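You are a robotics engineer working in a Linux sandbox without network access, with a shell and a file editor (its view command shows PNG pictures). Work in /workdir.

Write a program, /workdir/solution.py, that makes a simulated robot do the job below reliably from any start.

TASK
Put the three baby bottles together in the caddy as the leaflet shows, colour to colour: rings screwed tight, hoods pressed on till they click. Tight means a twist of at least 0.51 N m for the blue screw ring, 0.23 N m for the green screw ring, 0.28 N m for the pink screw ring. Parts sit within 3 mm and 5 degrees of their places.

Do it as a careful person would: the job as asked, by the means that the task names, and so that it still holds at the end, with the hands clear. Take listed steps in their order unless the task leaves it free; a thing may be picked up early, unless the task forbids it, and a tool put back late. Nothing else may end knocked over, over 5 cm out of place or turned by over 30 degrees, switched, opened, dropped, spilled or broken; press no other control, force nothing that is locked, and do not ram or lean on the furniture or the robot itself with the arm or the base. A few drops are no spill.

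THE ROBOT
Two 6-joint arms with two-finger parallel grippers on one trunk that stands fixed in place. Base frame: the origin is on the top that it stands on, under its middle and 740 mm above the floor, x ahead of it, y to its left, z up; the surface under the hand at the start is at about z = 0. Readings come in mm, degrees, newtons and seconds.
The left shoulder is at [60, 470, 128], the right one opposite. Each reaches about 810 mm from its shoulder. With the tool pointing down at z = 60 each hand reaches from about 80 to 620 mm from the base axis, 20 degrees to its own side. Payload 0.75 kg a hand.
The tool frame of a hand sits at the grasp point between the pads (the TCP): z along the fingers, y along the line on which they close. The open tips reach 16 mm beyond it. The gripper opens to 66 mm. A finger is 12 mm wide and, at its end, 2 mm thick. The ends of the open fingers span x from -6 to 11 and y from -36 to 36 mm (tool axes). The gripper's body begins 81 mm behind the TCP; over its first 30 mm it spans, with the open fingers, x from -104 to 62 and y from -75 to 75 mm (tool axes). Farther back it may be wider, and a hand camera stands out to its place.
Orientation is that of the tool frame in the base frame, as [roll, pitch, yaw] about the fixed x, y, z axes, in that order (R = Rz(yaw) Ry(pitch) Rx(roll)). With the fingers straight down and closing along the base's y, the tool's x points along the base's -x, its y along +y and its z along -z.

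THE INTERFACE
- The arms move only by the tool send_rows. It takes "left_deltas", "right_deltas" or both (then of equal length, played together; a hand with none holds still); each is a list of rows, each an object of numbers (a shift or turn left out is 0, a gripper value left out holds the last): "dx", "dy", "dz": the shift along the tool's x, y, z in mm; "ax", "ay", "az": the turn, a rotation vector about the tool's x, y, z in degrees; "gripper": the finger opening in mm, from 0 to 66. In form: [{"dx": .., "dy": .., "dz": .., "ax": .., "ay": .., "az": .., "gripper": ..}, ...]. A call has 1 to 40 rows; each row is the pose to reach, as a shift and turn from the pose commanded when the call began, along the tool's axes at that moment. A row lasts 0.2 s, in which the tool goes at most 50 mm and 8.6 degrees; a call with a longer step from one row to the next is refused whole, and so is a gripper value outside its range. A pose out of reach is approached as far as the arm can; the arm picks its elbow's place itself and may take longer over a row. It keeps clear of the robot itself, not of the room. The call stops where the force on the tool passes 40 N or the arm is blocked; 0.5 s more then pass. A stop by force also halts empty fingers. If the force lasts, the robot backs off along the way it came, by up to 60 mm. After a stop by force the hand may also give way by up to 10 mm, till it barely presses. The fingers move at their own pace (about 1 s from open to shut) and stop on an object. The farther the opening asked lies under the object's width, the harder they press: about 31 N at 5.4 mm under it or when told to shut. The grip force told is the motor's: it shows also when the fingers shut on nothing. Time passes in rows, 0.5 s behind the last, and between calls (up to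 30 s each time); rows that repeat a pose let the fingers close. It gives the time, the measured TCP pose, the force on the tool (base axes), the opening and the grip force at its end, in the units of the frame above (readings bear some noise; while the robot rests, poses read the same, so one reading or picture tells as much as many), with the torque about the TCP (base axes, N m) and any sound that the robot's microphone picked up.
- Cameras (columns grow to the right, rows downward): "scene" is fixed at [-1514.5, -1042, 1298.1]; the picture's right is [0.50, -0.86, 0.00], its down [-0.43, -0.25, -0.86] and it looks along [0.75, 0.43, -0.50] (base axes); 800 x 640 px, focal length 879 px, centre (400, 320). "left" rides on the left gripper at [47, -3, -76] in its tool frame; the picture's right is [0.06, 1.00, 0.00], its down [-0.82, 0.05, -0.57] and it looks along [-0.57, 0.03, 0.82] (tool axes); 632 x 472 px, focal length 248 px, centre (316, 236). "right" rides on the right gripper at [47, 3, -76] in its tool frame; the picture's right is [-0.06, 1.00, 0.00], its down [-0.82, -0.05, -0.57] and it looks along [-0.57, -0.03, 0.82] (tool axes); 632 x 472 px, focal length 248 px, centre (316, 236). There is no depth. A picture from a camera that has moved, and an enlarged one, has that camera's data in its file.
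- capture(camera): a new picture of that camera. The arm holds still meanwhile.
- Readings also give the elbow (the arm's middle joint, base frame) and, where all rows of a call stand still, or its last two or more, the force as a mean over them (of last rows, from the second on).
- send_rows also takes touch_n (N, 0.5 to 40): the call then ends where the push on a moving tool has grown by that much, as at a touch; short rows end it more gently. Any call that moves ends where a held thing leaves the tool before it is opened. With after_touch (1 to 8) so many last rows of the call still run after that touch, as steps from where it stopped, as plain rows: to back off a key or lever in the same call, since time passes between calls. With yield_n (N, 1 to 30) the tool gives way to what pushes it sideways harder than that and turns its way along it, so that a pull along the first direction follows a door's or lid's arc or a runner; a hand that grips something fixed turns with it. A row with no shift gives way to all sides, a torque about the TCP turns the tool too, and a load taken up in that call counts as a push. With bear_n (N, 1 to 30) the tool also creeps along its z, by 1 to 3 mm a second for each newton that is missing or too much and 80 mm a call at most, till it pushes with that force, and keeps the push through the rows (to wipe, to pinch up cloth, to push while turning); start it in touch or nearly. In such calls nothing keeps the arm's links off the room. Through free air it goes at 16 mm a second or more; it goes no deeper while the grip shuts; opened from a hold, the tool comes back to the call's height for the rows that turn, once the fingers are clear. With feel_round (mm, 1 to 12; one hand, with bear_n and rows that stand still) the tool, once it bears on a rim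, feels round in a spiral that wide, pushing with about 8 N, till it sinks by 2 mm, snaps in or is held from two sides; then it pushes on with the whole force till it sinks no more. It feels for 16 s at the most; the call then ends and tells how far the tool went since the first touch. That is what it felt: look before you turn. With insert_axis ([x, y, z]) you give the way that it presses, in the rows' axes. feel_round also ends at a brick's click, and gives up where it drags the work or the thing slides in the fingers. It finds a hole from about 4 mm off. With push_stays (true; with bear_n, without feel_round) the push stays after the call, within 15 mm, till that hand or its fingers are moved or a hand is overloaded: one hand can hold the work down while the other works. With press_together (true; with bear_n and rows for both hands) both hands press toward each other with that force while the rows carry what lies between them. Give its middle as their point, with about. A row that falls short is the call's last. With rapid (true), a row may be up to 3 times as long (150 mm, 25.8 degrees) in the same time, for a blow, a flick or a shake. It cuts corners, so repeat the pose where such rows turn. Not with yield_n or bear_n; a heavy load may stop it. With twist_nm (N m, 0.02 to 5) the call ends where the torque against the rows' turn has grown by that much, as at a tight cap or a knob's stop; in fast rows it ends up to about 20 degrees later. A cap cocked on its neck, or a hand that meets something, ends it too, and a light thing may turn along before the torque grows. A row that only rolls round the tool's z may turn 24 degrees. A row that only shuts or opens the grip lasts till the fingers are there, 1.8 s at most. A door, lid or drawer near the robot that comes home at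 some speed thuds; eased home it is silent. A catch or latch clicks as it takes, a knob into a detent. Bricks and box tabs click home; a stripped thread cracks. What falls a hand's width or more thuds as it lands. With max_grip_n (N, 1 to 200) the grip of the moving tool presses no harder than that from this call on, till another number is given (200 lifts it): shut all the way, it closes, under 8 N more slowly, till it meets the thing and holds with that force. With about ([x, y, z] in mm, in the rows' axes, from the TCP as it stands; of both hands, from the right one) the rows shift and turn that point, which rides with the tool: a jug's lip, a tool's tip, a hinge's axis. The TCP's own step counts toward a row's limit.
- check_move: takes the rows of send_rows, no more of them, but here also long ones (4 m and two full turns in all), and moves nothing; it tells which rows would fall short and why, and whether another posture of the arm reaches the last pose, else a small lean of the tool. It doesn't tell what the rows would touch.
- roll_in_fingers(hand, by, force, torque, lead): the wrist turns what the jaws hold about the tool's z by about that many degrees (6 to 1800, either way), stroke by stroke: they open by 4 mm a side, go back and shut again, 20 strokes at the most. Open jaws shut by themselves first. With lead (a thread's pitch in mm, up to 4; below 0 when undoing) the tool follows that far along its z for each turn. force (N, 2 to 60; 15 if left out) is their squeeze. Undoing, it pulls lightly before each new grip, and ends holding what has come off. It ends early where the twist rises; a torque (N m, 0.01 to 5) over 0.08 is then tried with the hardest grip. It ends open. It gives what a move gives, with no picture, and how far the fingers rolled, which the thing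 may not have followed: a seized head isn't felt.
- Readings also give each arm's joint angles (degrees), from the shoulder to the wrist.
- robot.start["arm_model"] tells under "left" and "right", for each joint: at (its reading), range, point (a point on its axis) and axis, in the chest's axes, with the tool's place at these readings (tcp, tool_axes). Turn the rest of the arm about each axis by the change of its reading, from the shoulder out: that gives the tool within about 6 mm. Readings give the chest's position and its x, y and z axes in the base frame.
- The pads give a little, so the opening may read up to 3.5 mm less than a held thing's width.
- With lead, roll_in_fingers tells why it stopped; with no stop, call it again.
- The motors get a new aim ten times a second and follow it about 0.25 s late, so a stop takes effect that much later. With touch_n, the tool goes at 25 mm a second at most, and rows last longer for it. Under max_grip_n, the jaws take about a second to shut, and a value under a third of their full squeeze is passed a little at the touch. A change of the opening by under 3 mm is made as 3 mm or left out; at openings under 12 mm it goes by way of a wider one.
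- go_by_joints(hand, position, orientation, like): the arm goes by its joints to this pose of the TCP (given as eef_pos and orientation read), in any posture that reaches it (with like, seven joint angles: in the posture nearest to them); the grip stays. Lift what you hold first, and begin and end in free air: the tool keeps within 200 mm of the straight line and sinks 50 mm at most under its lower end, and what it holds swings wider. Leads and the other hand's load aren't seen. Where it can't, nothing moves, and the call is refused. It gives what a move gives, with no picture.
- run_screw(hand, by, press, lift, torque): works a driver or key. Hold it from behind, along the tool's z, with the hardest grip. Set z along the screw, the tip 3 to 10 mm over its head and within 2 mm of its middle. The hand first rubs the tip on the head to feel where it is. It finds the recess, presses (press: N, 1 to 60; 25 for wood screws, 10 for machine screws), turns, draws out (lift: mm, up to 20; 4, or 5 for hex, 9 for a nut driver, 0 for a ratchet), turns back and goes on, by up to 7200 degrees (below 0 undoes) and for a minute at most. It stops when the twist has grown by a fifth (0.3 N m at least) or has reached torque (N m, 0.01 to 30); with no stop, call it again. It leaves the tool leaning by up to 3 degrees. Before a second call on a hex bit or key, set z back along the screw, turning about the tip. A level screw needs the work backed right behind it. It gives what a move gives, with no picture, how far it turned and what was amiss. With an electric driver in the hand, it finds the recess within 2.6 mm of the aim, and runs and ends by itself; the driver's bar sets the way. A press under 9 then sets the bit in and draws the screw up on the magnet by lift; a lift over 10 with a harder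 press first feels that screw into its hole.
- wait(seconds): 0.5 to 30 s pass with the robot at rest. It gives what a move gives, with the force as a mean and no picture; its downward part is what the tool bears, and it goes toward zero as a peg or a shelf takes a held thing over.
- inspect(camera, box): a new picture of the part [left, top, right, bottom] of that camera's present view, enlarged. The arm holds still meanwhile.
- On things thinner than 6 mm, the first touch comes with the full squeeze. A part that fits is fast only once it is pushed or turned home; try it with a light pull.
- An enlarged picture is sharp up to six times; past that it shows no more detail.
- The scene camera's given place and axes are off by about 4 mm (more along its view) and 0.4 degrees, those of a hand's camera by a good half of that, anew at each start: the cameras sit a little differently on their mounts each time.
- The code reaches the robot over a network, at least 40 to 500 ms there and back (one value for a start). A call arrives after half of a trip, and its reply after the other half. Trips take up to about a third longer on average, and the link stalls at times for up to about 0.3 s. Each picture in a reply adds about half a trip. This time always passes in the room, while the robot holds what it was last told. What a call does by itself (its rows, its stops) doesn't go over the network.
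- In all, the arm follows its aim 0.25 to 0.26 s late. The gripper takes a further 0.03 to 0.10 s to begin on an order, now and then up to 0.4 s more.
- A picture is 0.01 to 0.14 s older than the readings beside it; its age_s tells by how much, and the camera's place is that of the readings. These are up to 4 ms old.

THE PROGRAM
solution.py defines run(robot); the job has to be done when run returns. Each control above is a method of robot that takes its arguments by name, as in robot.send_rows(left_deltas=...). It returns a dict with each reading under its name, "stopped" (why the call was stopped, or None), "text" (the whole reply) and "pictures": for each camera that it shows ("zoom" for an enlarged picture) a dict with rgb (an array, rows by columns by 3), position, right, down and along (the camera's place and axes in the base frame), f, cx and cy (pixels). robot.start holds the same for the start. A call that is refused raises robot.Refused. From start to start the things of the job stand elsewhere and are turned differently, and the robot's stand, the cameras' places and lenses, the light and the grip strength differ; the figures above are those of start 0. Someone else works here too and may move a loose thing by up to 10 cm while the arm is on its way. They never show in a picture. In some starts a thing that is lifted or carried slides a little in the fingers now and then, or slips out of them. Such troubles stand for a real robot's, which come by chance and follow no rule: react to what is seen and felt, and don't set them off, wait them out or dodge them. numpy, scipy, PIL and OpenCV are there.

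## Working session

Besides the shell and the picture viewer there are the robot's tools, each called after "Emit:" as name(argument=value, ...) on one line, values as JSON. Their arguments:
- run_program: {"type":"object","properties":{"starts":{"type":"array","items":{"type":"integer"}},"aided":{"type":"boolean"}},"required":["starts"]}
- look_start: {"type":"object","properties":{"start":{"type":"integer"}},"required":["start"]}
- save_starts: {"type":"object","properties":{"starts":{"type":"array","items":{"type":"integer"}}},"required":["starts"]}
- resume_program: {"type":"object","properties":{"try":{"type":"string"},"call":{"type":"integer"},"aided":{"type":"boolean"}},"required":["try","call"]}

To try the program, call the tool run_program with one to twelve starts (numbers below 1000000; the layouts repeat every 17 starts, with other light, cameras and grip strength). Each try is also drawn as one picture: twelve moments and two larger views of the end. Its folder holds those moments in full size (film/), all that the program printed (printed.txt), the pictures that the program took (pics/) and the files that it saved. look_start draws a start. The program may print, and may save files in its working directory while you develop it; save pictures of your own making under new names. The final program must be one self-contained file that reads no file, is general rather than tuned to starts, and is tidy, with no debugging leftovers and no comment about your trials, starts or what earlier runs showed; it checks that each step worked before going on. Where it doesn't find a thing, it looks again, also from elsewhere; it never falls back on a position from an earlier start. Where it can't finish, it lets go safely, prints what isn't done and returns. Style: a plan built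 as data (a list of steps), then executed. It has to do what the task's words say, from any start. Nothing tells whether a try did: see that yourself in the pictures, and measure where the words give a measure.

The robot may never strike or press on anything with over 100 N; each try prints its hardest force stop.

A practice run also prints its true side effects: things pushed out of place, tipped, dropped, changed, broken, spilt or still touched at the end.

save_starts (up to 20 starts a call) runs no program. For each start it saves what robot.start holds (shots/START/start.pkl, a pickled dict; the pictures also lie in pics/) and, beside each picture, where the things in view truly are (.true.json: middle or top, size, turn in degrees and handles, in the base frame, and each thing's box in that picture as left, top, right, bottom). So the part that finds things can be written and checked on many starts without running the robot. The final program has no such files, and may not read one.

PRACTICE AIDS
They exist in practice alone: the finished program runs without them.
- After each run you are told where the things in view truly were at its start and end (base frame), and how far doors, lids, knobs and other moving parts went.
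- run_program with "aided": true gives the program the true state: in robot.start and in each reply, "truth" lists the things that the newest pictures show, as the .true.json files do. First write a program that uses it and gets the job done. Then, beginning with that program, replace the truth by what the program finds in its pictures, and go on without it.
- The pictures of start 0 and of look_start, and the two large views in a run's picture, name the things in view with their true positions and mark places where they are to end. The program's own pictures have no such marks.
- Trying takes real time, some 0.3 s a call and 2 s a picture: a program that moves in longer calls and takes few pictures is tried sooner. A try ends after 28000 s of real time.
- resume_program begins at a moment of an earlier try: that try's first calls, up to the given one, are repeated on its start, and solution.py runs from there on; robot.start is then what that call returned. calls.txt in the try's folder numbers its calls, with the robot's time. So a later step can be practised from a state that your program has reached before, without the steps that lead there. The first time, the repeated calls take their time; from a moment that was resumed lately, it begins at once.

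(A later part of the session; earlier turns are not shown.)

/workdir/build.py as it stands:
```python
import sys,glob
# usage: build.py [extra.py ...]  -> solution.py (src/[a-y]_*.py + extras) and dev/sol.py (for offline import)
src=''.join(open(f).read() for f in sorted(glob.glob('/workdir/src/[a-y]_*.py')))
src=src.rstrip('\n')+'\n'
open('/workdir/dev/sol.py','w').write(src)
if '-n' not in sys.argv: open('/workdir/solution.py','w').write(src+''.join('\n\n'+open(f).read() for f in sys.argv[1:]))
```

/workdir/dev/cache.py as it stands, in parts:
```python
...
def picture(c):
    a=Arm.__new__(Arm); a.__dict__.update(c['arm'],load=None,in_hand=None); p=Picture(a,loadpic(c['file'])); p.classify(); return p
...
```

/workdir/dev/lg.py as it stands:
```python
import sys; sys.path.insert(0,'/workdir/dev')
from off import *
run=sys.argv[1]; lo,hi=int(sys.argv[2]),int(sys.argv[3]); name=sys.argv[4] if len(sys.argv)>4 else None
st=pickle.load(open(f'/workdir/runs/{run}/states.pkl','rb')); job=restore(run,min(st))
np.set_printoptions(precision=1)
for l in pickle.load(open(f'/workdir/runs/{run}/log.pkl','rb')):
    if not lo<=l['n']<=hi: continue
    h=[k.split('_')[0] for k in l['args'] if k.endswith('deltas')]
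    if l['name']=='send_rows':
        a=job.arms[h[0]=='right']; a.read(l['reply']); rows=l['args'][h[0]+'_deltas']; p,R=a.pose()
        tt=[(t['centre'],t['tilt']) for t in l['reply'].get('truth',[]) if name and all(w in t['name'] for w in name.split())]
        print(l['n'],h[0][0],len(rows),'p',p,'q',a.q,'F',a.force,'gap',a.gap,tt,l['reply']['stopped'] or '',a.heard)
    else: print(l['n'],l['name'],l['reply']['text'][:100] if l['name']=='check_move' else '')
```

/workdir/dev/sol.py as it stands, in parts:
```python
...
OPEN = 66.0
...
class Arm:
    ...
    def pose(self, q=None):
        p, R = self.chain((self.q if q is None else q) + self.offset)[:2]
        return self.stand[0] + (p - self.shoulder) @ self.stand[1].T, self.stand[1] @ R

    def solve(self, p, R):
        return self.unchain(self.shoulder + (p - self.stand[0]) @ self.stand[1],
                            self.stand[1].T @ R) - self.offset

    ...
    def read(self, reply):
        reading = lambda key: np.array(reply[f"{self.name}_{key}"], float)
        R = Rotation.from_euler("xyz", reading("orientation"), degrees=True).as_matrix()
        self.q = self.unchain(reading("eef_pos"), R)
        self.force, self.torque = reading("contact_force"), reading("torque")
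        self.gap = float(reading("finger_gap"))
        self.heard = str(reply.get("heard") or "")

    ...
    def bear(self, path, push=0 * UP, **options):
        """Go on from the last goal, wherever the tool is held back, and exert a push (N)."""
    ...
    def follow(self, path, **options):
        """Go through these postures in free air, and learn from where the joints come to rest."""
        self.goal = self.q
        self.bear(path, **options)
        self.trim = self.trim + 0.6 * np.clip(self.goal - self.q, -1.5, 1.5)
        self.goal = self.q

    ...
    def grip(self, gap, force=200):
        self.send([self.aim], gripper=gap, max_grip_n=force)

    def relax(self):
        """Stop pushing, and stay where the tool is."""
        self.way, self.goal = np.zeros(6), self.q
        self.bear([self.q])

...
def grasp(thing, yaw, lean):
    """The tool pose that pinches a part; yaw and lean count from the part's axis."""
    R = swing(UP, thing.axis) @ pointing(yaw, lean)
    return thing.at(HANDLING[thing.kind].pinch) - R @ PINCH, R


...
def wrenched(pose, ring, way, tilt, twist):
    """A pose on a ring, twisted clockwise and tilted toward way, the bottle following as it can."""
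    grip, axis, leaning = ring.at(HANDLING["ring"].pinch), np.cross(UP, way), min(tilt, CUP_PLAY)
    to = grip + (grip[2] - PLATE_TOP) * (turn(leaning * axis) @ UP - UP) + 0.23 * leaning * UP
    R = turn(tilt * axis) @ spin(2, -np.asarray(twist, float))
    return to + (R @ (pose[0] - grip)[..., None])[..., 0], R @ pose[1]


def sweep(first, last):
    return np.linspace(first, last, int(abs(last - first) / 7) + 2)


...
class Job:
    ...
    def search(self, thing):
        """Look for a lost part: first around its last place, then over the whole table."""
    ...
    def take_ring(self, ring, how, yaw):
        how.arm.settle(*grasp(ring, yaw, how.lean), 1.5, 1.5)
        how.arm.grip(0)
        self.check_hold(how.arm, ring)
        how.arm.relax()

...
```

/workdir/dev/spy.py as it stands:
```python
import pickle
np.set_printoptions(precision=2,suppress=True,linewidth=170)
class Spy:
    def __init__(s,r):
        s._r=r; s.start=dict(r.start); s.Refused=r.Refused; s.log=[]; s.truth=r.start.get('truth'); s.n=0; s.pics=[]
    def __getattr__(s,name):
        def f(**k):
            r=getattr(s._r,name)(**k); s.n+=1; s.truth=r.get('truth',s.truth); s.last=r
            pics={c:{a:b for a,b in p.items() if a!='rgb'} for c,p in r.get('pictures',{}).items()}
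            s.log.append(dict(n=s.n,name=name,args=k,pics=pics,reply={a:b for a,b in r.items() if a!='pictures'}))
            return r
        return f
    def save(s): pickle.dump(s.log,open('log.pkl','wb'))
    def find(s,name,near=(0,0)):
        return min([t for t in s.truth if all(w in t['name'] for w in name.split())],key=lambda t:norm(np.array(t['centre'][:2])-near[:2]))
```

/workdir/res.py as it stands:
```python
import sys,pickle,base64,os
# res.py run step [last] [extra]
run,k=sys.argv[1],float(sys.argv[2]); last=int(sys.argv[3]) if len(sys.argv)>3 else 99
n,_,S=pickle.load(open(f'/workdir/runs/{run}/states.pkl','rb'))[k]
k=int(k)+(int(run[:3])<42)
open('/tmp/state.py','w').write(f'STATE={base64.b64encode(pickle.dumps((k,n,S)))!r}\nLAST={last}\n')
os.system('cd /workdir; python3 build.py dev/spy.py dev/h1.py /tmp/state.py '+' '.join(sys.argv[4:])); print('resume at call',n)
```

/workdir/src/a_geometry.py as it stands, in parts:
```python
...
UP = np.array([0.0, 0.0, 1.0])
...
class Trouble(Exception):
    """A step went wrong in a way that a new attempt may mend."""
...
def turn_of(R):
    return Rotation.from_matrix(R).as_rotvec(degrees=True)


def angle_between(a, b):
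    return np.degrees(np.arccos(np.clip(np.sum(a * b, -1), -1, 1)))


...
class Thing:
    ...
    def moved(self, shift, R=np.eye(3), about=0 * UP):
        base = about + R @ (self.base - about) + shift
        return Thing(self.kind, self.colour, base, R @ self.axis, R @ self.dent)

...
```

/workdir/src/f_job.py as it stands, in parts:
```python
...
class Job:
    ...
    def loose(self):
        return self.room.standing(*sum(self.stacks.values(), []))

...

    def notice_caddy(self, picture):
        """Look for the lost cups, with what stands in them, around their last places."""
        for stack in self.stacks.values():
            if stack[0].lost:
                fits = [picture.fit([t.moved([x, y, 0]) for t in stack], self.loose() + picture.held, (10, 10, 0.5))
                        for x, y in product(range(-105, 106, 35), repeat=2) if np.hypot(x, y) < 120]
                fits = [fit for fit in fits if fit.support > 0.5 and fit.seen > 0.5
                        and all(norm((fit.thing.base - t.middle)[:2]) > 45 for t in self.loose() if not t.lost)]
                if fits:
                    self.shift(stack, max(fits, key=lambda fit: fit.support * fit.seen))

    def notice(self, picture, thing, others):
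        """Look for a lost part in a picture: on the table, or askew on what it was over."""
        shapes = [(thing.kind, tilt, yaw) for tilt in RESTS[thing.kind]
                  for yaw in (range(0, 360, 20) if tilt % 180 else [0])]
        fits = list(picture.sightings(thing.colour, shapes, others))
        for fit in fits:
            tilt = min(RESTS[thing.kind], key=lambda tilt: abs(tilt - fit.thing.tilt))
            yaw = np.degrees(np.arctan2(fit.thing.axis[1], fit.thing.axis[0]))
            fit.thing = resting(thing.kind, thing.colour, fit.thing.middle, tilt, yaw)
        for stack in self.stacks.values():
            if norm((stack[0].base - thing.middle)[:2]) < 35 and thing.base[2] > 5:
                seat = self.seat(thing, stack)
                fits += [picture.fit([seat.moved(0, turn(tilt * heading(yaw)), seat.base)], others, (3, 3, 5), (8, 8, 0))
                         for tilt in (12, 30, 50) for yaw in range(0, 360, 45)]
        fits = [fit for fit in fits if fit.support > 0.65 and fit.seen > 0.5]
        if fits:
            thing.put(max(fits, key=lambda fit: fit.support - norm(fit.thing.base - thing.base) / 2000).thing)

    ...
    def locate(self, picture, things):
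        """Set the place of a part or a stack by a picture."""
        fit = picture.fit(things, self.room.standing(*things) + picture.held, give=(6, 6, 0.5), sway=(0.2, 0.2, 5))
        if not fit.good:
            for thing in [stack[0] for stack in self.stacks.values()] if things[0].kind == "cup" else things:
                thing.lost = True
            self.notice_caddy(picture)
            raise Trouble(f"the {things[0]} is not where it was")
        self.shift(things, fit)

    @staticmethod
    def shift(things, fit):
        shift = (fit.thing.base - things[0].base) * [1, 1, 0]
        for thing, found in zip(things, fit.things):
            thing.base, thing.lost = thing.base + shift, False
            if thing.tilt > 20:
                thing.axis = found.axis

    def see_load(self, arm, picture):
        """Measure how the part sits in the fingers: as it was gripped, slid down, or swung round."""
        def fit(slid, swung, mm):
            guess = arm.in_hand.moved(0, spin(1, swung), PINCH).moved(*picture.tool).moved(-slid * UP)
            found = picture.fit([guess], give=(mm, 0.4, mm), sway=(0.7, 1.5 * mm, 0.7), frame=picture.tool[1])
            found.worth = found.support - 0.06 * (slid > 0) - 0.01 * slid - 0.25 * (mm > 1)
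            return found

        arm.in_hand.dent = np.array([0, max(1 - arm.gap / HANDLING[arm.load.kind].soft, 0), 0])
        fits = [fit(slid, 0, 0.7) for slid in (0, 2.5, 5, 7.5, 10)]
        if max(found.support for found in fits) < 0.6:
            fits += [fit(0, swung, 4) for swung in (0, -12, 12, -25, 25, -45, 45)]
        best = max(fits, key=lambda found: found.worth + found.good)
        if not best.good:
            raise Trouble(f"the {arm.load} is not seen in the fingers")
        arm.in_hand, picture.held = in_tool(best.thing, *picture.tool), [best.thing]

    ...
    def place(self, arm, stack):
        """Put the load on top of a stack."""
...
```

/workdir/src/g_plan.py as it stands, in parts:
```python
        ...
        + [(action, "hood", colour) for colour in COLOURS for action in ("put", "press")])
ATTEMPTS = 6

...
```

View /workdir/pics/v.png

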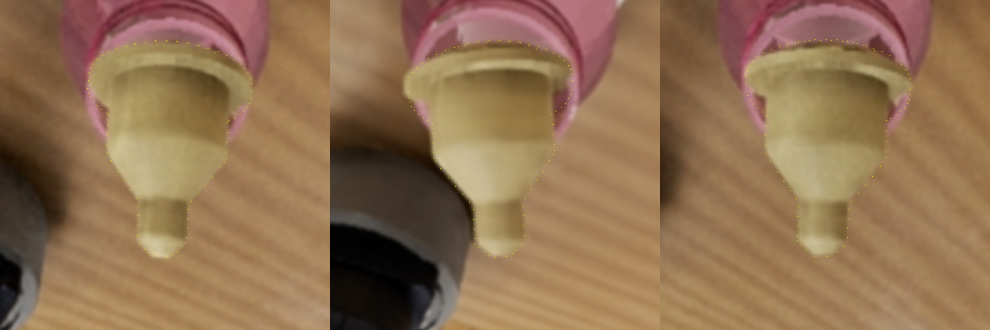

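```bash
cd /workdir; python3 - <<'E'
import sys; sys.path.insert(0,'dev'); from ed import *
cut('f_job.py','    def notice_caddy(','    def notice(self','''    def notice_caddy(self, picture):
        """Look for the caddy, with all that stands in it, around its last place."""
        things = sum(self.stacks.values(), [])
        if any(thing.lost for thing in things):
            fits = [picture.fit([t.moved([x, y, 0]) for t in things], self.loose() + picture.held,
                                give=(10, 10, 0.5), sway=(0.2, 0.2, 5))
                    for x, y in product(range(-105, 106, 35), repeat=2) if np.hypot(x, y) < 120]
            best = max(fits, key=lambda fit: fit.support * (fit.seen > 0.5))
            if best.support > 0.55 and best.seen > 0.5:
                for stack in self.stacks.values():
                    self.shift(stack, best.things[things.index(stack[0])])

''')
cut('f_job.py','        if not fit.good:\n            for thing in [stack','    def see_load','''        if not fit.good:
            things[0].lost = True
            self.notice_caddy(picture)
            raise Trouble(f"the {things[0]} is not where it was")
        self.shift(things, fit.thing)

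    @staticmethod
    def shift(things, found):
        """Slide things over the table until the first is where it was found."""
        shift = (found.base - things[0].base) * [1, 1, 0]
        for thing in things:
            thing.base, thing.lost = thing.base + shift, False
        if things[0].tilt > 20:
            things[0].axis = found.axis

''')
sub('g_plan.py','ATTEMPTS = 6','ATTEMPTS = 8')
E
for r in 125 127; do echo "#### $r"; sed -n '/^== 8 /,/^== 9 /p' runs/046_start$r/printed.txt | cut -c1-175 | sed 's/wrench push//; s/  */ /g'; done
```

```text
#### 125
== 8 tighten ['ring', 'blue'] n=246 real 667
 [246] screwing left lean 30 250.0..140.0 wedge 250.0 [ 0.97 -0.24 0. ]
 [249] fit ring locate sup 0.88 seen 0.91 d [-0. -0.3 -0. ] -> [111.5 43. 119. ] tilt 0.1 | [113.0, 43.0, 119.0] yaw 20.0 tilt 0
TROUBLE 271 the blue ring is not in the fingers
 [274] screwing left lean -40 80.0..40.0 wedge 80.0 [ 0.97 -0.24 0. ]
 [278] fit ring locate sup 0.36 seen 1.00 d [-1. -3.4 0. ] -> [110.6 39.5 115.4] tilt 0.1 | [109.0, 28.0, 118.0] yaw 44.0 tilt 7
TROUBLE 278 the blue cup is not where it was
 [285] screwing left lean -20 40.0..-10.0 wedge 30.0 [ 0.97 -0.22 0. ]
 [289] fit ring locate sup 0.77 seen 1.00 d [0.7 4.4 0.3] -> [107. 28.2 115.6] tilt 0.0 | [109.0, 28.0, 118.0] yaw 44.0 tilt 7
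 [333] [ -0. -0. -15.] T [-0.39 -0.34 0.05] Tz -0.13 F [ 0.9 -1. 8.1] 8 ringz 114.0 rel 322 byaw -73.0 tilt 6 cad [194.0, 20.0] -13.0 
 [334] [ 5. -1. -20.] T [-0.29 -0.17 0.08] Tz -0.11 F [-13.4 16.9 14.4] 26 ringz 116.0 rel 322 byaw -73.0 tilt 11 cad [194.0, 20.0] -13.0 
 [335] [ 5. -1. -20.] T [-0.12 0.26 0.49] Tz 0.36 F [-13. 19.3 16.4] 28 ringz 116.0 rel 320 byaw -73.0 tilt 11 cad [194.0, 20.0] -13.0 
 [336] [ 5. -1. -20.] T [-0.1 0.1 0.6] Tz 0.44 F [-12.9 20.5 15.8] 29 ringz 115.0 rel 318 byaw -74.0 tilt 11 cad [194.0, 20.0] -13.0 
 [337] [ 5. -1. -20.] T [0.02 0.26 0.75] Tz 0.64 F [-14.2 21.9 16.5] 31 ringz 115.0 rel 317 byaw -75.0 tilt 11 cad [194.0, 19.0] -13.0 
 [338] [ 5. -1. -20.] T [ 0.15 -0.11 0.5 ] Tz 0.49 F [-14. 22.5 16.5] 31 ringz 115.0 rel 317 byaw -77.0 tilt 11 cad [194.0, 19.0] -13.0 
 [339] [ 5. -1. -20.] T [ 0.18 -0.06 0.7 ] Tz 0.67 F [-13.6 23. 15.5] 31 ringz 115.0 rel 316 byaw -79.0 tilt 11 cad [195.0, 19.0] -13.0 
 [340] [ 5. -1. -20.] T [ 0.31 -0.06 0.51] Tz 0.59 F [-12.6 23.1 16.8] 31 ringz 115.0 rel 315 byaw -80.0 tilt 11 cad [195.0, 19.0] -13.0 
 [341] [ 5. -1. -20.] T [0.35 0.05 0.61] Tz 0.70 F [-13.4 24.7 16.4] 33 ringz 115.0 rel 315 byaw -82.0 tilt 11 cad [195.0, 19.0] -13.0 
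 [342] [ 5. -1. -20.] T [ 0.41 -0.12 0.57] Tz 0.70 F [-14.4 23.3 16.4] 32 ringz 115.0 rel 316 byaw -84.0 tilt 11 cad [195.0, 19.0] -13.0 
 [343] [ 5. -1. -20.] T [0.53 0.16 0.45] Tz 0.67 F [-11.2 20.5 17.8] 29 ringz 115.0 rel 315 byaw -85.0 tilt 11 cad [195.0, 19.0] -13.0 
 [344] [ -0. -0. -12.] T [ 0.7 0.51 -0.17] Tz 0.10 F [ 3.5 -8.1 11.1] 14 ringz 114.0 rel 315 byaw -84.0 tilt 5 cad [195.0, 19.0] -13.0 
 [351] fit ring locate sup 0.85 seen 1.00 d [ 4.1 10.6 -0.3] -> [110.7 39.1 112.7] tilt 0.3 | [113.0, 38.0, 113.0] yaw -126.0 tilt 0
 [351] fit ring check_top sup 0.85 seen 0.76 d [-0.5 0.1 -0.7] -> [110.6 38.9 112.3] tilt 0.1 | [113.0, 38.0, 113.0] yaw -126.0 tilt 0
TROUBLE 351 the blue ring is not tight
 [354] screwing left lean -40 80.0..50.0 wedge 80.0 [ 0.97 -0.22 0. ]
 [358] fit ring locate sup 0.64 seen 1.00 d [ 0.6 -0.9 -0.1] -> [111.5 38.1 112.9] tilt 0.2 | [113.0, 38.0, 113.0] yaw -126.0 tilt 0
 [382] [ -0. -0. -15.] T [-0.18 -0.37 0.04] Tz -0.22 F [ 2.1 -6. 11. ] 13 ringz 113.0 rel 315 byaw -141.0 tilt 0 cad [195.0, 19.0] -13.0 
 [383] [ 5. -1. -20.] T [-0.12 -0.97 0.35] Tz -0.35 F [-11.7 15.5 15.3] 25 ringz 115.0 rel 314 byaw -140.0 tilt 12 cad [195.0, 19.0] -13.0 
 [384] [ 5. -1. -20.] T [-0.06 -0.78 0.56] Tz -0.07 F [-12.3 16.6 16.7] 27 ringz 115.0 rel 314 byaw -140.0 tilt 12 cad [195.0, 19.0] -13.0 
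 [385] [ 5. -1. -20.] T [-0.09 -0.54 0.43] Tz -0.04 F [-11.8 16.1 16.9] 26 ringz 115.0 rel 314 byaw -140.0 tilt 12 cad [195.0, 19.0] -13.0 
 [386] [ 5. -1. -20.] T [-0.09 -0.77 0.84] Tz 0.12 F [-13.3 15.6 17.2] 27 ringz 115.0 rel 314 byaw -140.0 tilt 13 cad [195.0, 19.0] -13.0 
 [387] [ 5. -1. -20.] T [ 0.05 -0.56 0.59] Tz 0.13 F [-12.2 15.5 16.4] 26 ringz 115.0 rel 313 byaw -140.0 tilt 13 cad [195.0, 19.0] -13.0 
 [388] [ 5. -1. -20.] T [ 0.18 -0.55 0.65] Tz 0.24 F [-12.4 17.5 17.8] 28 ringz 116.0 rel 313 byaw -142.0 tilt 13 cad [195.0, 19.0] -13.0 
 [389] [ 5. -1. -20.] T [ 0.08 -0.42 0.59] Tz 0.22 F [-12.4 16.8 19.4] 29 ringz 116.0 rel 312 byaw -143.0 tilt 13 cad [195.0, 19.0] -13.0 
 [390] [ 5. -1. -20.] T [ 0.04 -0.46 0.62] Tz 0.20 F [-12.4 15.3 17.1] 26 ringz 116.0 rel 311 byaw -145.0 tilt 13 cad [195.0, 19.0] -13.0 
 [391] [ 5. -1. -20.] T [ 0.11 -0.47 0.67] Tz 0.27 F [-12.3 15.5 18.5] 27 ringz 116.0 rel 311 byaw -147.0 tilt 13 cad [195.0, 19.0] -13.0 
 [392] [ 5. -1. -20.] T [ 0.11 -0.46 0.58] Tz 0.22 F [-12.3 13.2 18.9] 26 ringz 116.0 rel 310 byaw -148.0 tilt 13 cad [195.0, 19.0] -13.0 
 [393] [ -0. -0. -12.] T [-0.29 0.26 -0.12] Tz -0.06 F [ 5. -12.4 5.1] 14 ringz 113.0 rel 311 byaw -150.0 tilt 0 cad [195.0, 19.0] -13.0 
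 [400] fit ring locate sup 0.88 seen 1.00 d [-0.7 0.7 -0.1] -> [110.8 38.8 112.9] tilt 0.2 | [113.0, 39.0, 113.0] yaw 161.0 tilt 0
 [400] fit ring check_top sup 0.95 seen 0.77 d [-0.2 0.5 -0. ] -> [110.8 39. 113. ] tilt 0.6 | [113.0, 39.0, 113.0] yaw 161.0 tilt 0
TROUBLE 400 the blue ring is not tight
TROUBLE the blue ring is not tight
Traceback (most recent call last):
 File "solution.py", line 1724, in run
 try: getattr(job,action)(*args); break
 ~~~~~~~~~~~~~~~~~~~^^^^^^^
 File "solution.py", line 1578, in tighten
 raise Trouble(f"the {ring} is not tight")
<run_path>.Trouble: the blue ring is not tight
...............................................................................................................................................................................
RESULT 8 calls 400 real 1285 ['8@271 blue ring is not in the fingers', '8@278 blue cup is not where it was', '8@351 blue ring is not tight', '8@400 blue ring is not tight']
#### 127
== 8 tighten ['ring', 'blue'] n=244 real 593
 [244] screwing right lean -30 390.0..280.0 wedge 310.0 [0.94 0.35 0. ]
 [250] fit ring locate sup 0.63 seen 1.00 d [-0.3 -0.1 -0.2] -> [111.3 -67.6 118.8] tilt 0.1 | [112.0, -66.0, 119.0] yaw 26.0 tilt 0
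TROUBLE 254 the blue ring is not in the fingers
 [257] screwing right lean -30 390.0..280.0 wedge 310.0 [0.94 0.35 0. ]
 [260] fit ring locate sup 0.66 seen 1.00 d [ 0.7 0.1 -0.3] -> [112.1 -67.4 118.7] tilt 0.1 | [112.0, -66.0, 119.0] yaw 27.0 tilt 0
 [303] [ -0. -0. -15.] T [ 0.41 -0.16 -0.12] Tz 0.09 F [-0.6 -2.3 8.3] 9 ringz 113.0 rel 96 byaw 41.0 tilt 1 cad [191.0, -36.0] 21.0 
 [304] [ 5. 2. -20.] T [ 0.39 -0.5 0.01] Tz 0.37 F [-11.4 -11.8 14. ] 22 ringz 115.0 rel 98 byaw 41.0 tilt 12 cad [191.0, -36.0] 21.0 
 [305] [ 5. 2. -20.] T [0.42 0.19 0.3 ] Tz 0.39 F [ 0.4 8.9 12.4] 15 ringz 115.0 rel 94 byaw 41.0 tilt 12 cad [191.0, -36.0] 21.0 
 [306] [ 5. 2. -20.] T [0.33 0.34 0.62] Tz 0.53 F [-0.6 9.9 11.4] 15 ringz 115.0 rel 91 byaw 41.0 tilt 12 cad [191.0, -36.0] 21.0 
 [307] [ 5. 2. -20.] T [0.48 0.05 0.54] Tz 0.64 F [ 0. 9.4 12.1] 15 ringz 115.0 rel 90 byaw 41.0 tilt 12 cad [191.0, -36.0] 21.0 
 [308] [ 5. 2. -20.] T [0.54 0.04 0.56] Tz 0.68 F [-0.3 11.3 11.4] 16 ringz 115.0 rel 88 byaw 40.0 tilt 12 cad [191.0, -36.0] 21.0 
 [309] [ 5. 2. -20.] T [ 0.54 -0.09 0.54] Tz 0.71 F [-0.5 9.9 11.1] 15 ringz 116.0 rel 87 byaw 40.0 tilt 12 cad [191.0, -36.0] 21.0 
 [310] [ 5. 2. -20.] T [ 0.57 -0.17 0.52] Tz 0.73 F [-0.3 10.6 13.4] 17 ringz 116.0 rel 87 byaw 39.0 tilt 12 cad [191.0, -36.0] 21.0 
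 [311] [ 5. 2. -20.] T [ 0.58 -0.11 0.54] Tz 0.72 F [-0.6 11.5 11.9] 17 ringz 116.0 rel 87 byaw 39.0 tilt 12 cad [191.0, -36.0] 21.0 
 [312] [ 5. 2. -20.] T [ 0.62 -0.23 0.56] Tz 0.80 F [ 0.4 10.5 11.4] 16 ringz 116.0 rel 86 byaw 38.0 tilt 13 cad [191.0, -36.0] 21.0 
 [313] [ 5. 2. -20.] T [ 0.66 -0.3 0.64] Tz 0.90 F [ 0.1 9.6 13.6] 17 ringz 116.0 rel 86 byaw 36.0 tilt 13 cad [191.0, -36.0] 21.0 
 [314] [ 5. 2. -20.] T [ 0.61 -0.44 0.64] Tz 0.94 F [ 1.1 10.4 13.2] 17 ringz 116.0 rel 86 byaw 35.0 tilt 13 cad [191.0, -36.0] 21.0 
 [315] [ 5. 2. -20.] T [ 0.48 -0.38 0.59] Tz 0.82 F [ 1.1 8.3 13.8] 16 ringz 117.0 rel 86 byaw 34.0 tilt 13 cad [191.0, -36.0] 21.0 
 [316] [ -0. -0. -12.] T [-0.06 0.3 0.07] Tz -0.10 F [ 4. 11.9 6.9] 14 ringz 113.0 rel 86 byaw 35.0 tilt 2 cad [191.0, -36.0] 21.0 
 [323] fit ring locate sup 0.82 seen 1.00 d [ 1.4 -0. -0.3] -> [113.2 -67.6 112.7] tilt 0.1 | [112.0, -66.0, 113.0] yaw 121.0 tilt 0
 [323] fit ring check_top sup 0.93 seen 0.83 d [-0.3 0.4 -0.8] -> [113.1 -67.1 112.2] tilt 0.1 | [112.0, -66.0, 113.0] yaw 121.0 tilt 0
TROUBLE 323 the blue ring is not tight
 [326] screwing right lean 30 210.0..100.0 wedge 130.0 [0.94 0.35 0. ]
 [329] fit ring locate sup 0.79 seen 0.98 d [-1.1 2.1 -0.1] -> [112.2 -65.2 112.9] tilt 0.2 | [112.0, -66.0, 113.0] yaw 121.0 tilt 0
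TROUBLE 333 the blue ring is not in the fingers
 [336] screwing right lean 30 210.0..100.0 wedge 130.0 [0.94 0.35 0. ]
 [339] fit ring locate sup 0.79 seen 0.91 d [ 0.4 -0.4 -0.1] -> [112.6 -65.9 112.9] tilt 0.1 | [112.0, -66.0, 113.0] yaw 120.0 tilt 0
 [352] [ -0. -0. -15.] T [ 0.4 -0.33 -0.11] Tz 0.16 F [2. 2.8 8.9] 10 ringz 113.0 rel 86 byaw -35.0 tilt 2 cad [191.0, -36.0] 21.0 
 [353] [ 5. 2. -20.] T [ 0.55 -0.66 -0.32] Tz 0.24 F [-12.9 -14.5 14.4] 24 ringz 116.0 rel 86 byaw -34.0 tilt 12 cad [192.0, -36.0] 21.0 
 [354] [ 5. 2. -20.] T [0.38 0.07 0.51] Tz 0.57 F [-0.9 2.4 14.3] 15 ringz 115.0 rel 86 byaw -35.0 tilt 12 cad [192.0, -36.0] 21.0 
 [355] [ 5. 2. -20.] T [ 0.41 -0.06 0.51] Tz 0.63 F [ 0.2 4.5 14.3] 15 ringz 115.0 rel 87 byaw -37.0 tilt 12 cad [192.0, -36.0] 21.0 
 [356] [ 5. 2. -20.] T [0.39 0. 0.64] Tz 0.70 F [ 0.5 4.8 14. ] 15 ringz 116.0 rel 86 byaw -39.0 tilt 12 cad [192.0, -36.0] 21.0 
 [357] [ 5. 2. -20.] T [0.41 0.04 0.7 ] Tz 0.74 F [-0.6 7.2 13.2] 15 ringz 115.0 rel 86 byaw -41.0 tilt 13 cad [192.0, -36.0] 21.0 
 [358] [ 5. 2. -20.] T [ 0.55 -0.04 0.65] Tz 0.79 F [ 0.8 7.4 12.4] 14 ringz 115.0 rel 86 byaw -42.0 tilt 13 cad [192.0, -36.0] 21.0 
 [359] [ 5. 2. -20.] T [0.39 0.02 0.71] Tz 0.74 F [ 0.3 8.1 12.6] 15 ringz 116.0 rel 85 byaw -43.0 tilt 13 cad [192.0, -36.0] 21.0 
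 [360] [ 5. 2. -20.] T [ 0.36 -0.1 0.58] Tz 0.67 F [ 1. 8.2 13.1] 15 ringz 116.0 rel 86 byaw -45.0 tilt 13 cad [192.0, -36.0] 21.0 
 [361] [ 5. 2. -20.] T [ 0.42 -0.24 0.79] Tz 0.92 F [ 2.2 10.6 13.4] 17 ringz 116.0 rel 85 byaw -46.0 tilt 14 cad [192.0, -36.0] 21.0 
 [362] [ -0. -0. -12.] T [0.07 0.34 0.14] Tz -0.03 F [ 2.9 10.5 6.9] 13 ringz 113.0 rel 84 byaw -46.0 tilt 2 cad [193.0, -37.0] 20.0 
 [368] fit ring locate sup 0.78 seen 1.00 d [ 1.4 -1.6 0. ] -> [114. -67.7 113. ] tilt 0.1 | [113.0, -67.0, 113.0] yaw 39.0 tilt 0
 [368] fit ring check_top sup 0.96 seen 0.76 d [-0.1 -0.5 -0.1] -> [114.1 -68. 112.9] tilt 1.2 | [113.0, -67.0, 113.0] yaw 39.0 tilt 0
== 9 put ['ring', 'green'] n=368 real 993
```

```bash
cd /workdir; ls runs/046_start122; cat > dev/t27.py <<'E'
import re,glob,sys
for f in sorted(sum((glob.glob(f'/workdir/runs/{p}*/printed.txt') for p in sys.argv[1:]),[])):
    s=open(f).read()
    for m in re.finditer(r"== \d+ tighten \['ring', '(\w+)'\](.*?)(?=\n== |\Z)",s,re.S):
        for seg in m.group(2).split('screwing')[1:]:
            rows=re.findall(r'wrench push \[(.*?)\] T \[(.*?)\] Tz (\S+) F \[(.*?)\] \d+ ringz (\S+) rel (\d+) byaw (\S+) tilt (\d+)',seg)
            if not rows: continue
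            import numpy as np
            rel=np.unwrap([float(r[5]) for r in rows],period=360); by=np.unwrap([float(r[6]) for r in rows],period=360)
            T=[np.array(r[1].split(),float) for r in rows]
            w=re.search(r'wedge \S+ \[(.*?)\]',seg); way=np.array(w.group(1).split(),float) if w else np.zeros(3)
            tq=[t@(np.sin(np.radians(float(r[7])))*way+[0,0,np.cos(np.radians(float(r[7])))]) for t,r in zip(T,rows)]
            print(f.split('/')[3],m.group(1),' '.join(seg.split()[:3]),'rel0',rel[0],'past',rel[0]-rel[-1],'slip',by[0]-by[-1],'tilt',rows[-2][7],'T',' '.join(f'{t:.2f}' for t in tq),'NOT' if 'not tight' in seg else '')
E
python3 dev/t27.py 04 | sort -k2,2 -s
```

```text
calls.txt
film
film.png
fits.pkl
log.pkl
pics
printed.txt
solution.py
states.pkl
043_start102 blue left lean 0 rel0 158.0 past 12.0 slip 2.0 tilt 12 T -0.05 -0.05 0.15 0.20 0.46 0.68 0.77 -0.02 
043_start103 blue right lean 0 rel0 85.0 past 12.0 slip 5.0 tilt 13 T 0.04 -0.06 0.13 0.28 0.48 0.53 0.56 0.68 0.80 0.06 
043_start113 blue right lean 0 rel0 215.0 past 10.0 slip 11.0 tilt 13 T -0.03 0.09 0.19 0.32 0.43 0.59 0.55 0.59 0.61 0.00 NOT
043_start113 blue right lean 0 rel0 205.0 past 2.0 slip 3.0 tilt 12 T -0.02 0.17 0.73 0.70 0.65 0.77 -0.04 
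046_start119 blue left lean 0 rel0 113.0 past 12.0 slip -2.0 tilt 14 T 0.01 -0.04 0.16 0.38 0.65 0.75 0.81 -0.08 
046_start122 blue right lean 10 rel0 285.0 past 10.0 slip 1.0 tilt 13 T -0.01 -0.02 0.30 0.42 0.73 0.85 -0.00 
046_start125 blue left lean -20 rel0 322.0 past 7.0 slip 11.0 tilt 11 T 0.02 0.03 0.45 0.57 0.73 0.52 0.72 0.56 0.66 0.64 0.53 -0.12 NOT
046_start125 blue left lean -40 rel0 315.0 past 4.0 slip 9.0 tilt 13 T 0.04 0.36 0.57 0.43 0.84 0.61 0.70 0.61 0.64 0.70 0.61 -0.12 NOT
046_start127 blue right lean -30 rel0 96.0 past 10.0 slip 6.0 tilt 13 T -0.11 0.05 0.39 0.70 0.63 0.66 0.63 0.61 0.63 0.66 0.74 0.72 0.65 0.07 NOT
046_start127 blue right lean 30 rel0 86.0 past 2.0 slip 11.0 tilt 14 T -0.10 -0.25 0.58 0.57 0.70 0.77 0.75 0.78 0.63 0.84 0.15 
046_start131 blue right lean 0 rel0 121.0 past 12.0 slip 8.0 tilt 14 T 0.00 0.05 0.20 0.35 0.54 0.65 0.71 0.70 0.65 0.67 0.63 0.57 0.65 -0.01 NOT
046_start131 blue right lean 0 rel0 110.0 past 2.0 slip 6.0 tilt 14 T 0.02 -0.10 0.61 0.56 0.60 0.84 0.00 
046_start132 blue left lean -30 rel0 47.0 past 12.0 slip 9.0 tilt 14 T 0.11 -0.01 0.20 0.21 0.30 0.43 0.51 0.72 0.95 -0.15 
043_start102 green left lean 0 rel0 50.0 past 10.0 slip 11.0 tilt 12 T -0.06 -0.19 -0.04 0.10 0.29 0.26 0.32 0.25 0.26 0.28 0.43 0.01 
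043_start103 green right lean 0 rel0 349.0 past 9.0 slip 2.0 tilt 11 T -0.03 0.10 0.21 0.25 0.25 0.34 0.39 0.45 0.04 
043_start113 green right lean 0 rel0 250.0 past 9.0 slip 4.0 tilt 12 T 0.02 0.04 0.14 0.30 0.28 0.37 0.39 0.42 0.00 
046_start119 green left lean 0 rel0 321.0 past 9.0 slip 8.0 tilt 12 T 0.04 -0.16 0.01 0.08 0.28 0.22 0.36 0.14 0.48 0.01 
046_start122 green left lean 0 rel0 262.0 past 7.0 slip 9.0 tilt 11 T -0.01 -0.03 0.14 0.27 0.26 0.33 0.33 0.36 0.32 0.46 0.02 
046_start127 green right lean 0 rel0 302.0 past 7.0 slip 2.0 tilt 13 T 0.00 -0.06 0.20 0.33 0.40 0.43 0.01 
046_start131 green right lean 0 rel0 123.0 past 6.0 slip 2.0 tilt 12 T -0.02 0.09 0.14 0.33 0.49 0.04 
046_start132 green left lean 0 rel0 200.0 past 7.0 slip 1.0 tilt 12 T 0.01 0.06 0.21 0.22 0.32 0.38 0.47 -0.02 
043_start102 pink left lean -10 rel0 188.0 past 5.0 slip 2.0 tilt 12 T 0.00 -0.12 0.35 0.41 0.43 0.50 0.07 
043_start103 pink right lean 20 rel0 57.0 past 6.0 slip -1.0 tilt 12 T 0.16 0.16 0.48 0.42 0.55 0.03 
046_start119 pink left lean 10 rel0 22.0 past 6.0 slip 5.0 tilt 11 T 0.02 -0.14 0.29 0.41 0.47 0.42 0.41 0.59 0.07 
046_start122 pink right lean 10 rel0 303.0 past 6.0 slip 5.0 tilt 13 T -0.01 -0.06 0.25 0.35 0.35 0.45 0.42 0.52 0.05 
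046_start127 pink right lean 0 rel0 309.0 past 27.0 slip -3.0 tilt 14 T -0.01 0.05 0.16 0.14 0.13 0.17 0.17 0.16 -0.02 NOT
046_start127 pink right lean 0 rel0 263.0 past 5.0 slip 1.0 tilt 12 T 0.02 -0.10 0.24 0.35 0.51 -0.02 
046_start131 pink right lean 0 rel0 59.0 past 7.0 slip 1.0 tilt 11 T 0.02 -0.01 0.19 0.40 0.40 0.49 0.03 
046_start132 pink left lean 0 rel0 122.0 past 8.0 slip 1.0 tilt 12 T -0.01 0.10 0.23 0.33 0.41 0.49 -0.03 
```

```bash
cd /workdir; cat > dev/x1.py <<'E'
def wrench_x(self, ring, how):
    arm=how.arm
    for tilt,lat,down in SET:
        print('SET',tilt,lat,down)
        wrench(self,ring,how,tilt,lat,down)
    raise SystemExit
def wrench(self,ring,how,tilt,lat,down):
    arm=how.arm
    self.take_ring(ring, how, how.yaw)
    start = arm.pose()
    held = lambda tilt, twist: arm.solve(*wrenched(start, ring, how.way, tilt, twist))
    turned = lambda: arm.pose()[1] @ start[1].T
    try:
        arm.bear([arm.q] * 2, -15 * UP)
        for twist in range(0,28,3):
            arm.bear([held(tilt, twist)] * 2, lat * how.way - down * UP)
            print('     tq %.2f tool tilt %.1f twist %.1f gap %.1f shift'%(arm.torque @ turned() @ UP,angle_between(turned()@UP,UP),-turn_of(turned())[2],arm.gap),(arm.pose()[0]-start[0]).round(1))
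    except Trouble as e: print(e)
    twist = -turn_of(turned())[2]
    arm.bear([held(5, twist), held(0, twist), held(0, twist)], -12 * UP)
    arm.relax()
    arm.grip(OPEN - 4)
    arm.follow(arm.solve(*grasp(ring, sweep(how.yaw - twist, how.yaw), how.lean)))
Job.wrench=wrench_x
SET=[(15,5,20),(19,5,20),(15,5,30),(15,10,20),(23,5,20),(19,10,28)]
PAD=0
E
python3 res.py 046_start131 8 9 dev/x1.py; python3 dev/lg.py 046_start127 251 256 "blue ring" | cut -c1-200;  python3 dev/lg.py 046_start127 330 335 "blue ring" | cut -c1-200; python3 dev/lg.py 046_start125 250 273 "blue ring" | cut -c1-200
```

```text
resume at call 252
251 r 2 p [141.1 -51.1 175.8] q [ 71.   29.2  63.1  20.4 107.9  45. ] F [ 6.6 19.3  3.1] gap 66.1 [([112.0, -66.0, 119.0], 0)]  
252 r 5 p [120.  -61.5 137.4] q [72.9 26.9 74.5 20.4 99.2 44.1] F [ 5.3 16.7  0.1] gap 66.1 [([112.0, -66.0, 119.0], 0)]  
253 r 2 p [117.5 -63.6 130.4] q [73.1 26.6 76.3 20.4 97.7 43.8] F [ 5.7 16.6 -0.6] gap 66.1 [([112.0, -66.0, 119.0], 0)]  
254 r 1 p [117.5 -63.8 133.4] q [73.1 25.9 76.7 20.3 97.3 43.6] F [ 5.9 14.7  1.5] gap 38.8 [([100.0, -73.0, 121.0], 9)]  
255 r 2 p [117.6 -63.8 133.5] q [73.1 25.9 76.7 20.3 97.3 43.6] F [ 1.6  5.6 -1.8] gap 38.8 [([100.0, -73.0, 121.0], 9)]  
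256 r 1 p [117.6 -63.8 133.5] q [73.1 25.8 76.7 20.4 97.2 43.6] F [-1.8 -2.7 -2.9] gap 65.7 [([112.0, -66.0, 119.0], 0)]  
330 r 2 p [136.  -50.6 172.6] q [  72.4   29.6   62.8   18.7  108.2 -132.5] F [ 5.5 19.5  3. ] gap 65.7 [([112.0, -66.0, 113.0], 0)]  
331 r 4 p [116.8 -63.5 133.9] q [  73.6   26.3   75.8   19.6   98.2 -134.7] F [ 6.  15.8 -0.7] gap 65.7 [([112.0, -66.0, 113.0], 0)]  
332 r 2 p [114.5 -65.3 127.1] q [  73.6   26.    77.7   20.    96.4 -136. ] F [ 4.8 15.8 -0.9] gap 65.7 [([112.0, -66.0, 113.0], 0)]  
333 r 1 p [115.9 -64.8 129.6] q [  73.4   25.7   77.7   20.1   96.3 -136.1] F [ 5.1 15.4  1.1] gap 38.8 [([103.0, -71.0, 115.0], 7)]  
334 r 2 p [116.1 -64.7 129.6] q [  73.4   25.6   77.7   20.    96.3 -136.1] F [ 4.9 10.7  4.1] gap 38.8 [([103.0, -71.0, 115.0], 7)]  
335 r 1 p [116.5 -65.  129.2] q [  73.4   25.6   77.8   19.9   96.1 -135.9] F [ 0.7  0.4 -1.7] gap 65.7 [([112.0, -66.0, 113.0], 0)]  
250 l 2 p [120.3  70.8 181.1] q [ 71.7  -6.3 111.5  25.7  51.2 -45.8] F [ 1.4 -1.2  6.1] gap 66.0 [([113.0, 43.0, 119.0], 0)]  
251 l 5 p [113.1  47.8 140.4] q [ 74.1  -0.2 112.6  27.   43.6 -46.5] F [ 1.4 -1.2  5.7] gap 66.0 [([113.0, 43.0, 119.0], 0)]  
252 l 2 p [113.1  45.  133.4] q [ 74.2   0.8 112.8  27.6  42.5 -47. ] F [ 1.4 -1.9  6.4] gap 66.0 [([113.0, 43.0, 119.0], 0)]  
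253 l 1 p [112.   43.8 132.6] q [ 74.5   0.9 112.9  27.6  41.9 -47. ] F [-0.3  2.9  4.1] gap 46.2 [([113.0, 41.0, 119.0], 1)]  
254 l 2 p [112.1  43.9 132.7] q [ 74.5   0.9 112.8  27.5  42.1 -46.9] F [ 1.7 -2.1  0.5] gap 46.2 [([113.0, 41.0, 119.0], 1)]  
255 l 19 p [112.6  40.1 130.6] q [  74.3   31.9   66.9   20.8  104.  -140.7] F [-2.7 13.6  9.1] gap 46.2 [([112.0, 43.0, 118.0], 0)]  
256 l 2 p [112.7  40.1 130.9] q [  74.3   31.9   66.8   20.7  104.1 -140.8] F [ 1.8 -2.   3.1] gap 46.2 [([112.0, 43.0, 118.0], 0)]  
257 l 1 p [113.1  40.1 130.9] q [  74.3   31.9   66.8   20.6  104.1 -140.8] F [ 1.7 -1.7  1.1] gap 62.1 [([112.0, 42.0, 118.0], 0)]  
258 l 18 p [113.3  44.6 130.5] q [ 74.3   1.1 113.   27.6  42.1 -47.5] F [  4.3 -13.9   1.1] gap 62.1 [([112.0, 42.0, 118.0], 0)]  
259 l 1 p [112.9  44.3 131.1] q [ 74.3   0.9 113.2  27.7  41.7 -47.3] F [  4.4 -12.    2. ] gap 46.2 [([113.0, 39.0, 119.0], 2)]  
260 l 2 p [112.9  44.4 131. ] q [ 74.3   0.9 113.2  27.8  41.6 -47.3] F [ 1.8 -2.3 -0.2] gap 46.2 [([113.0, 39.0, 119.0], 2)]  
261 l 19 p [113.8  39.4 129.1] q [  74.2   32.    67.    20.5  103.6 -140.9] F [-2.3 12.5  9.1] gap 46.2 [([111.0, 43.0, 117.0], 1)]  
262 l 2 p [113.8  39.3 129.3] q [  74.2   32.1   66.7   20.5  103.9 -140.9] F [ 0.7 -1.   0.8] gap 46.2 [([111.0, 43.0, 117.0], 1)]  
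263 l 1 p [113.9  39.2 129.3] q [  74.3   32.1   66.7   20.4  103.8 -140.6] F [ 1.5 -5.   1.3] gap 62.1 [([113.0, 42.0, 117.0], 0)]  
264 l 18 p [112.   44.3 129.4] q [ 74.5   1.2 113.2  27.5  41.7 -47.2] F [  4.7 -14.    0.2] gap 62.1 [([113.0, 42.0, 117.0], 0)]  
265 l 1 p [111.8  44.8 129.6] q [ 74.5   1.  113.4  27.8  41.5 -47.4] F [  3.4 -11.8   0.5] gap 46.2 [([112.0, 40.0, 117.0], 2)]  
266 l 2 p [111.9  44.7 129.6] q [ 74.5   1.  113.5  27.8  41.3 -47.4] F [ 0.7 -0.4  0.3] gap 46.2 [([112.0, 40.0, 117.0], 2)]  
267 l 19 p [114.4  40.2 127.4] q [  74.    32.2   67.1   20.8  103.7 -141.1] F [-1.8 11.1  8. ] gap 46.2 [([112.0, 44.0, 116.0], 1)]  
268 l 2 p [114.4  40.2 127.8] q [  74.    32.2   67.    20.8  103.8 -140.9] F [-1.6  5.8 -0.1] gap 46.2 [([112.0, 44.0, 116.0], 1)]  
269 l 1 p [114.2  40.  128. ] q [  74.1   32.2   67.    20.7  103.8 -140.8] F [ 0.8 -0.1 -0.8] gap 62.4 [([112.0, 43.0, 115.0], 0)]  
270 l 18 p [112.5  44.3 129.2] q [ 74.5   1.2 113.2  27.5  41.6 -47.2] F [  5.9 -13.4   0.4] gap 62.4 [([112.0, 43.0, 115.0], 0)]  
271 l 1 p [113.   45.7 132.1] q [ 74.3   0.5 113.7  27.8  41.3 -47.7] F [ 0.4 -4.1 -1.2] gap 38.1 [([109.0, 28.0, 118.0], 8)]  
272 l 2 p [113.1  45.8 132.3] q [ 74.2   0.4 113.7  28.1  41.3 -48. ] F [-1.4 -1.  -2.8] gap 37.8 [([109.0, 28.0, 118.0], 7)]  
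273 l 1 p [113.5  46.  132.2] q [ 74.2   0.5 113.6  27.9  41.4 -48.1] F [ 0.  -0.8 -1. ] gap 66.0 [([109.0, 28.0, 118.0], 7)]  
```

Emit:
resume_program(try="046_start131", call=252, aided=true)

```text
start 131: the program ran to its end; ended at 583 s after 133 calls; force stops 0; side effects: none; picture: runs/047_start131/film.png
truly, at the start (base frame, mm): bottle caddy middle [265.0, -31.0, 17.0], turned 172.0 degrees; blue baby bottle middle [429.0, -331.0, 53.0], turned -79.0 degrees; bottle teat middle [153.0, 334.0, 20.0], turned -179.0 degrees; green baby bottle middle [330.0, -265.0, 53.0], turned -90.0 degrees; bottle teat middle [454.0, 394.0, 20.0], turned 71.0 degrees; pink baby bottle middle [240.0, -346.0, 53.0], turned -125.0 degrees; bottle teat middle [202.0, 108.0, 20.0], turned -33.0 degrees; blue screw ring middle [326.0, 84.0, 8.0], turned -79.0 degrees; blue bottle hood middle [344.0, -173.0, 26.0], turned -83.0 degrees; green screw ring middle [439.0, 235.0, 8.0], turned -7.0 degrees; pink screw ring middle [240.0, 286.0, 8.0], turned -75.0 degrees; pink bottle hood middle [367.0, -470.0, 26.0], turned -98.0 degrees; baby bottle leaflet middle [632.0, 2.0, 133.0], turned -84.0 degrees
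truly, at the end (base frame, mm): bottle caddy middle [263.0, -31.0, 17.0], turned 171.0 degrees; blue baby bottle middle [347.0, -45.0, 63.0], turned 169.0 degrees; bottle teat middle [264.0, -30.0, 133.0], turned -80.0 degrees; green baby bottle middle [263.0, -31.0, 63.0], turned -92.0 degrees; bottle teat middle [182.0, -17.0, 133.0], turned -78.0 degrees; pink baby bottle middle [181.0, -17.0, 63.0], turned 85.0 degrees; bottle teat middle [348.0, -45.0, 132.0], turned 180.0 degrees; blue screw ring middle [347.0, -45.0, 113.0], turned -94.0 degrees; blue bottle hood middle [344.0, -173.0, 26.0], turned -83.0 degrees; green screw ring middle [439.0, 235.0, 8.0], turned -7.0 degrees; pink screw ring middle [240.0, 286.0, 8.0], turned -75.0 degrees; pink bottle hood middle [367.0, -470.0, 26.0], turned -98.0 degrees; baby bottle leaflet middle [632.0, 2.0, 133.0], turned -84.0 degrees
0 cad [264.0, -31.0] 171.0 
  [372] wrench push [-10.   1. -28.] T [0.47 1.04 0.2 ] Tz 0.09 F [13.1  8.9 17.6] 24 ringz 115.0 rel 98 byaw -170.0 tilt 13 cad [264.0, -31.0] 171.0 
     tq 0.09 tool tilt 18.7 twist -0.1 gap 42.4 shift [-25.    1.2  -1.1]
  [373] wrench push [-10.   1. -28.] T [0.12 0.75 0.74] Tz 0.70 F [  2.5 -15.5  14. ] 21 ringz 115.0 rel 98 byaw -170.0 tilt 14 cad [264.0, -31.0] 171.0 
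     tq 0.71 tool tilt 18.9 twist 0.5 gap 42.4 shift [-25.4  -0.1  -0.9]
  [374] wrench push [-10.   1. -28.] T [-0.12  1.06  1.13] Tz 1.17 F [  2.4 -12.8  20.4] 24 ringz 115.0 rel 98 byaw -171.0 tilt 14 cad [264.0, -31.0] 171.0 
     tq 1.17 tool tilt 19.3 twist 1.7 gap 42.4 shift [-26.1  -0.3  -0.9]
  [375] wrench push [-10.   1. -28.] T [-0.3   0.87  1.33] Tz 1.41 F [ -1.  -18.5  19. ] 27 ringz 116.0 rel 99 byaw -173.0 tilt 14 cad [264.0, -31.0] 171.0 
     tq 1.41 tool tilt 19.3 twist 3.7 gap 42.4 shift [-26.2  -0.6  -0.7]
  [376] wrench push [-10.   1. -28.] T [-0.74  1.11  1.32] Tz 1.56 F [ 3.5 -6.8 28.4] 29 ringz 116.0 rel 98 byaw -175.0 tilt 14 cad [264.0, -31.0] 171.0 
     tq 1.56 tool tilt 19.5 twist 6.0 gap 42.4 shift [-26.3   0.1  -0.4]
  [377] wrench push [-10.   1. -28.] T [-0.51  0.85  1.52] Tz 1.66 F [  0.2 -14.3  24.9] 29 ringz 116.0 rel 98 byaw -177.0 tilt 14 cad [264.0, -31.0] 171.0 
     tq 1.66 tool tilt 19.5 twist 8.5 gap 42.4 shift [-26.2   0.3  -0.1]
  [378] wrench push [-10.   1. -28.] T [-0.97  0.88  1.3 ] Tz 1.60 F [ 2.5 -6.  29.8] 31 ringz 116.0 rel 98 byaw -180.0 tilt 14 cad [263.0, -31.0] 171.0 
     tq 1.60 tool tilt 19.6 twist 11.6 gap 42.4 shift [-26.1   0.6   0.1]
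  [379] wrench push [-10.   1. -28.] T [-0.73  0.37  1.13] Tz 1.33 F [  0.5 -12.3  23.9] 27 ringz 116.0 rel 98 byaw 176.0 tilt 14 cad [263.0, -31.0] 171.0 
     tq 1.33 tool tilt 19.7 twist 15.4 gap 42.4 shift [-26.1   0.9   0.4]
  [380] wrench push [-10.   1. -28.] T [-0.44 -0.06  0.91] Tz 1.00 F [ -2.6 -16.   21.6] 27 ringz 116.0 rel 98 byaw 172.0 tilt 15 cad [263.0, -31.0] 171.0 
     tq 1.00 tool tilt 19.7 twist 19.3 gap 42.4 shift [-26.    0.9   0.4]
  [381] wrench push [-10.   1. -28.] T [-0.81 -0.01  0.79] Tz 1.01 F [ 0.7 -9.  25.8] 27 ringz 116.0 rel 98 byaw 169.0 tilt 15 cad [263.0, -31.0] 171.0 
     tq 1.01 tool tilt 19.7 twist 22.3 gap 42.4 shift [-25.8   0.9   0.3]
  [382] wrench push [ -0.  -0. -12.] T [-0.13 -0.3  -0.01] Tz -0.01 F [ -9.4 -14.1   5. ] 18 ringz 113.0 rel 97 byaw 169.0 tilt 1 cad [263.0, -31.0] 171.0 

RESULT 8 calls 385 real 509 []
```

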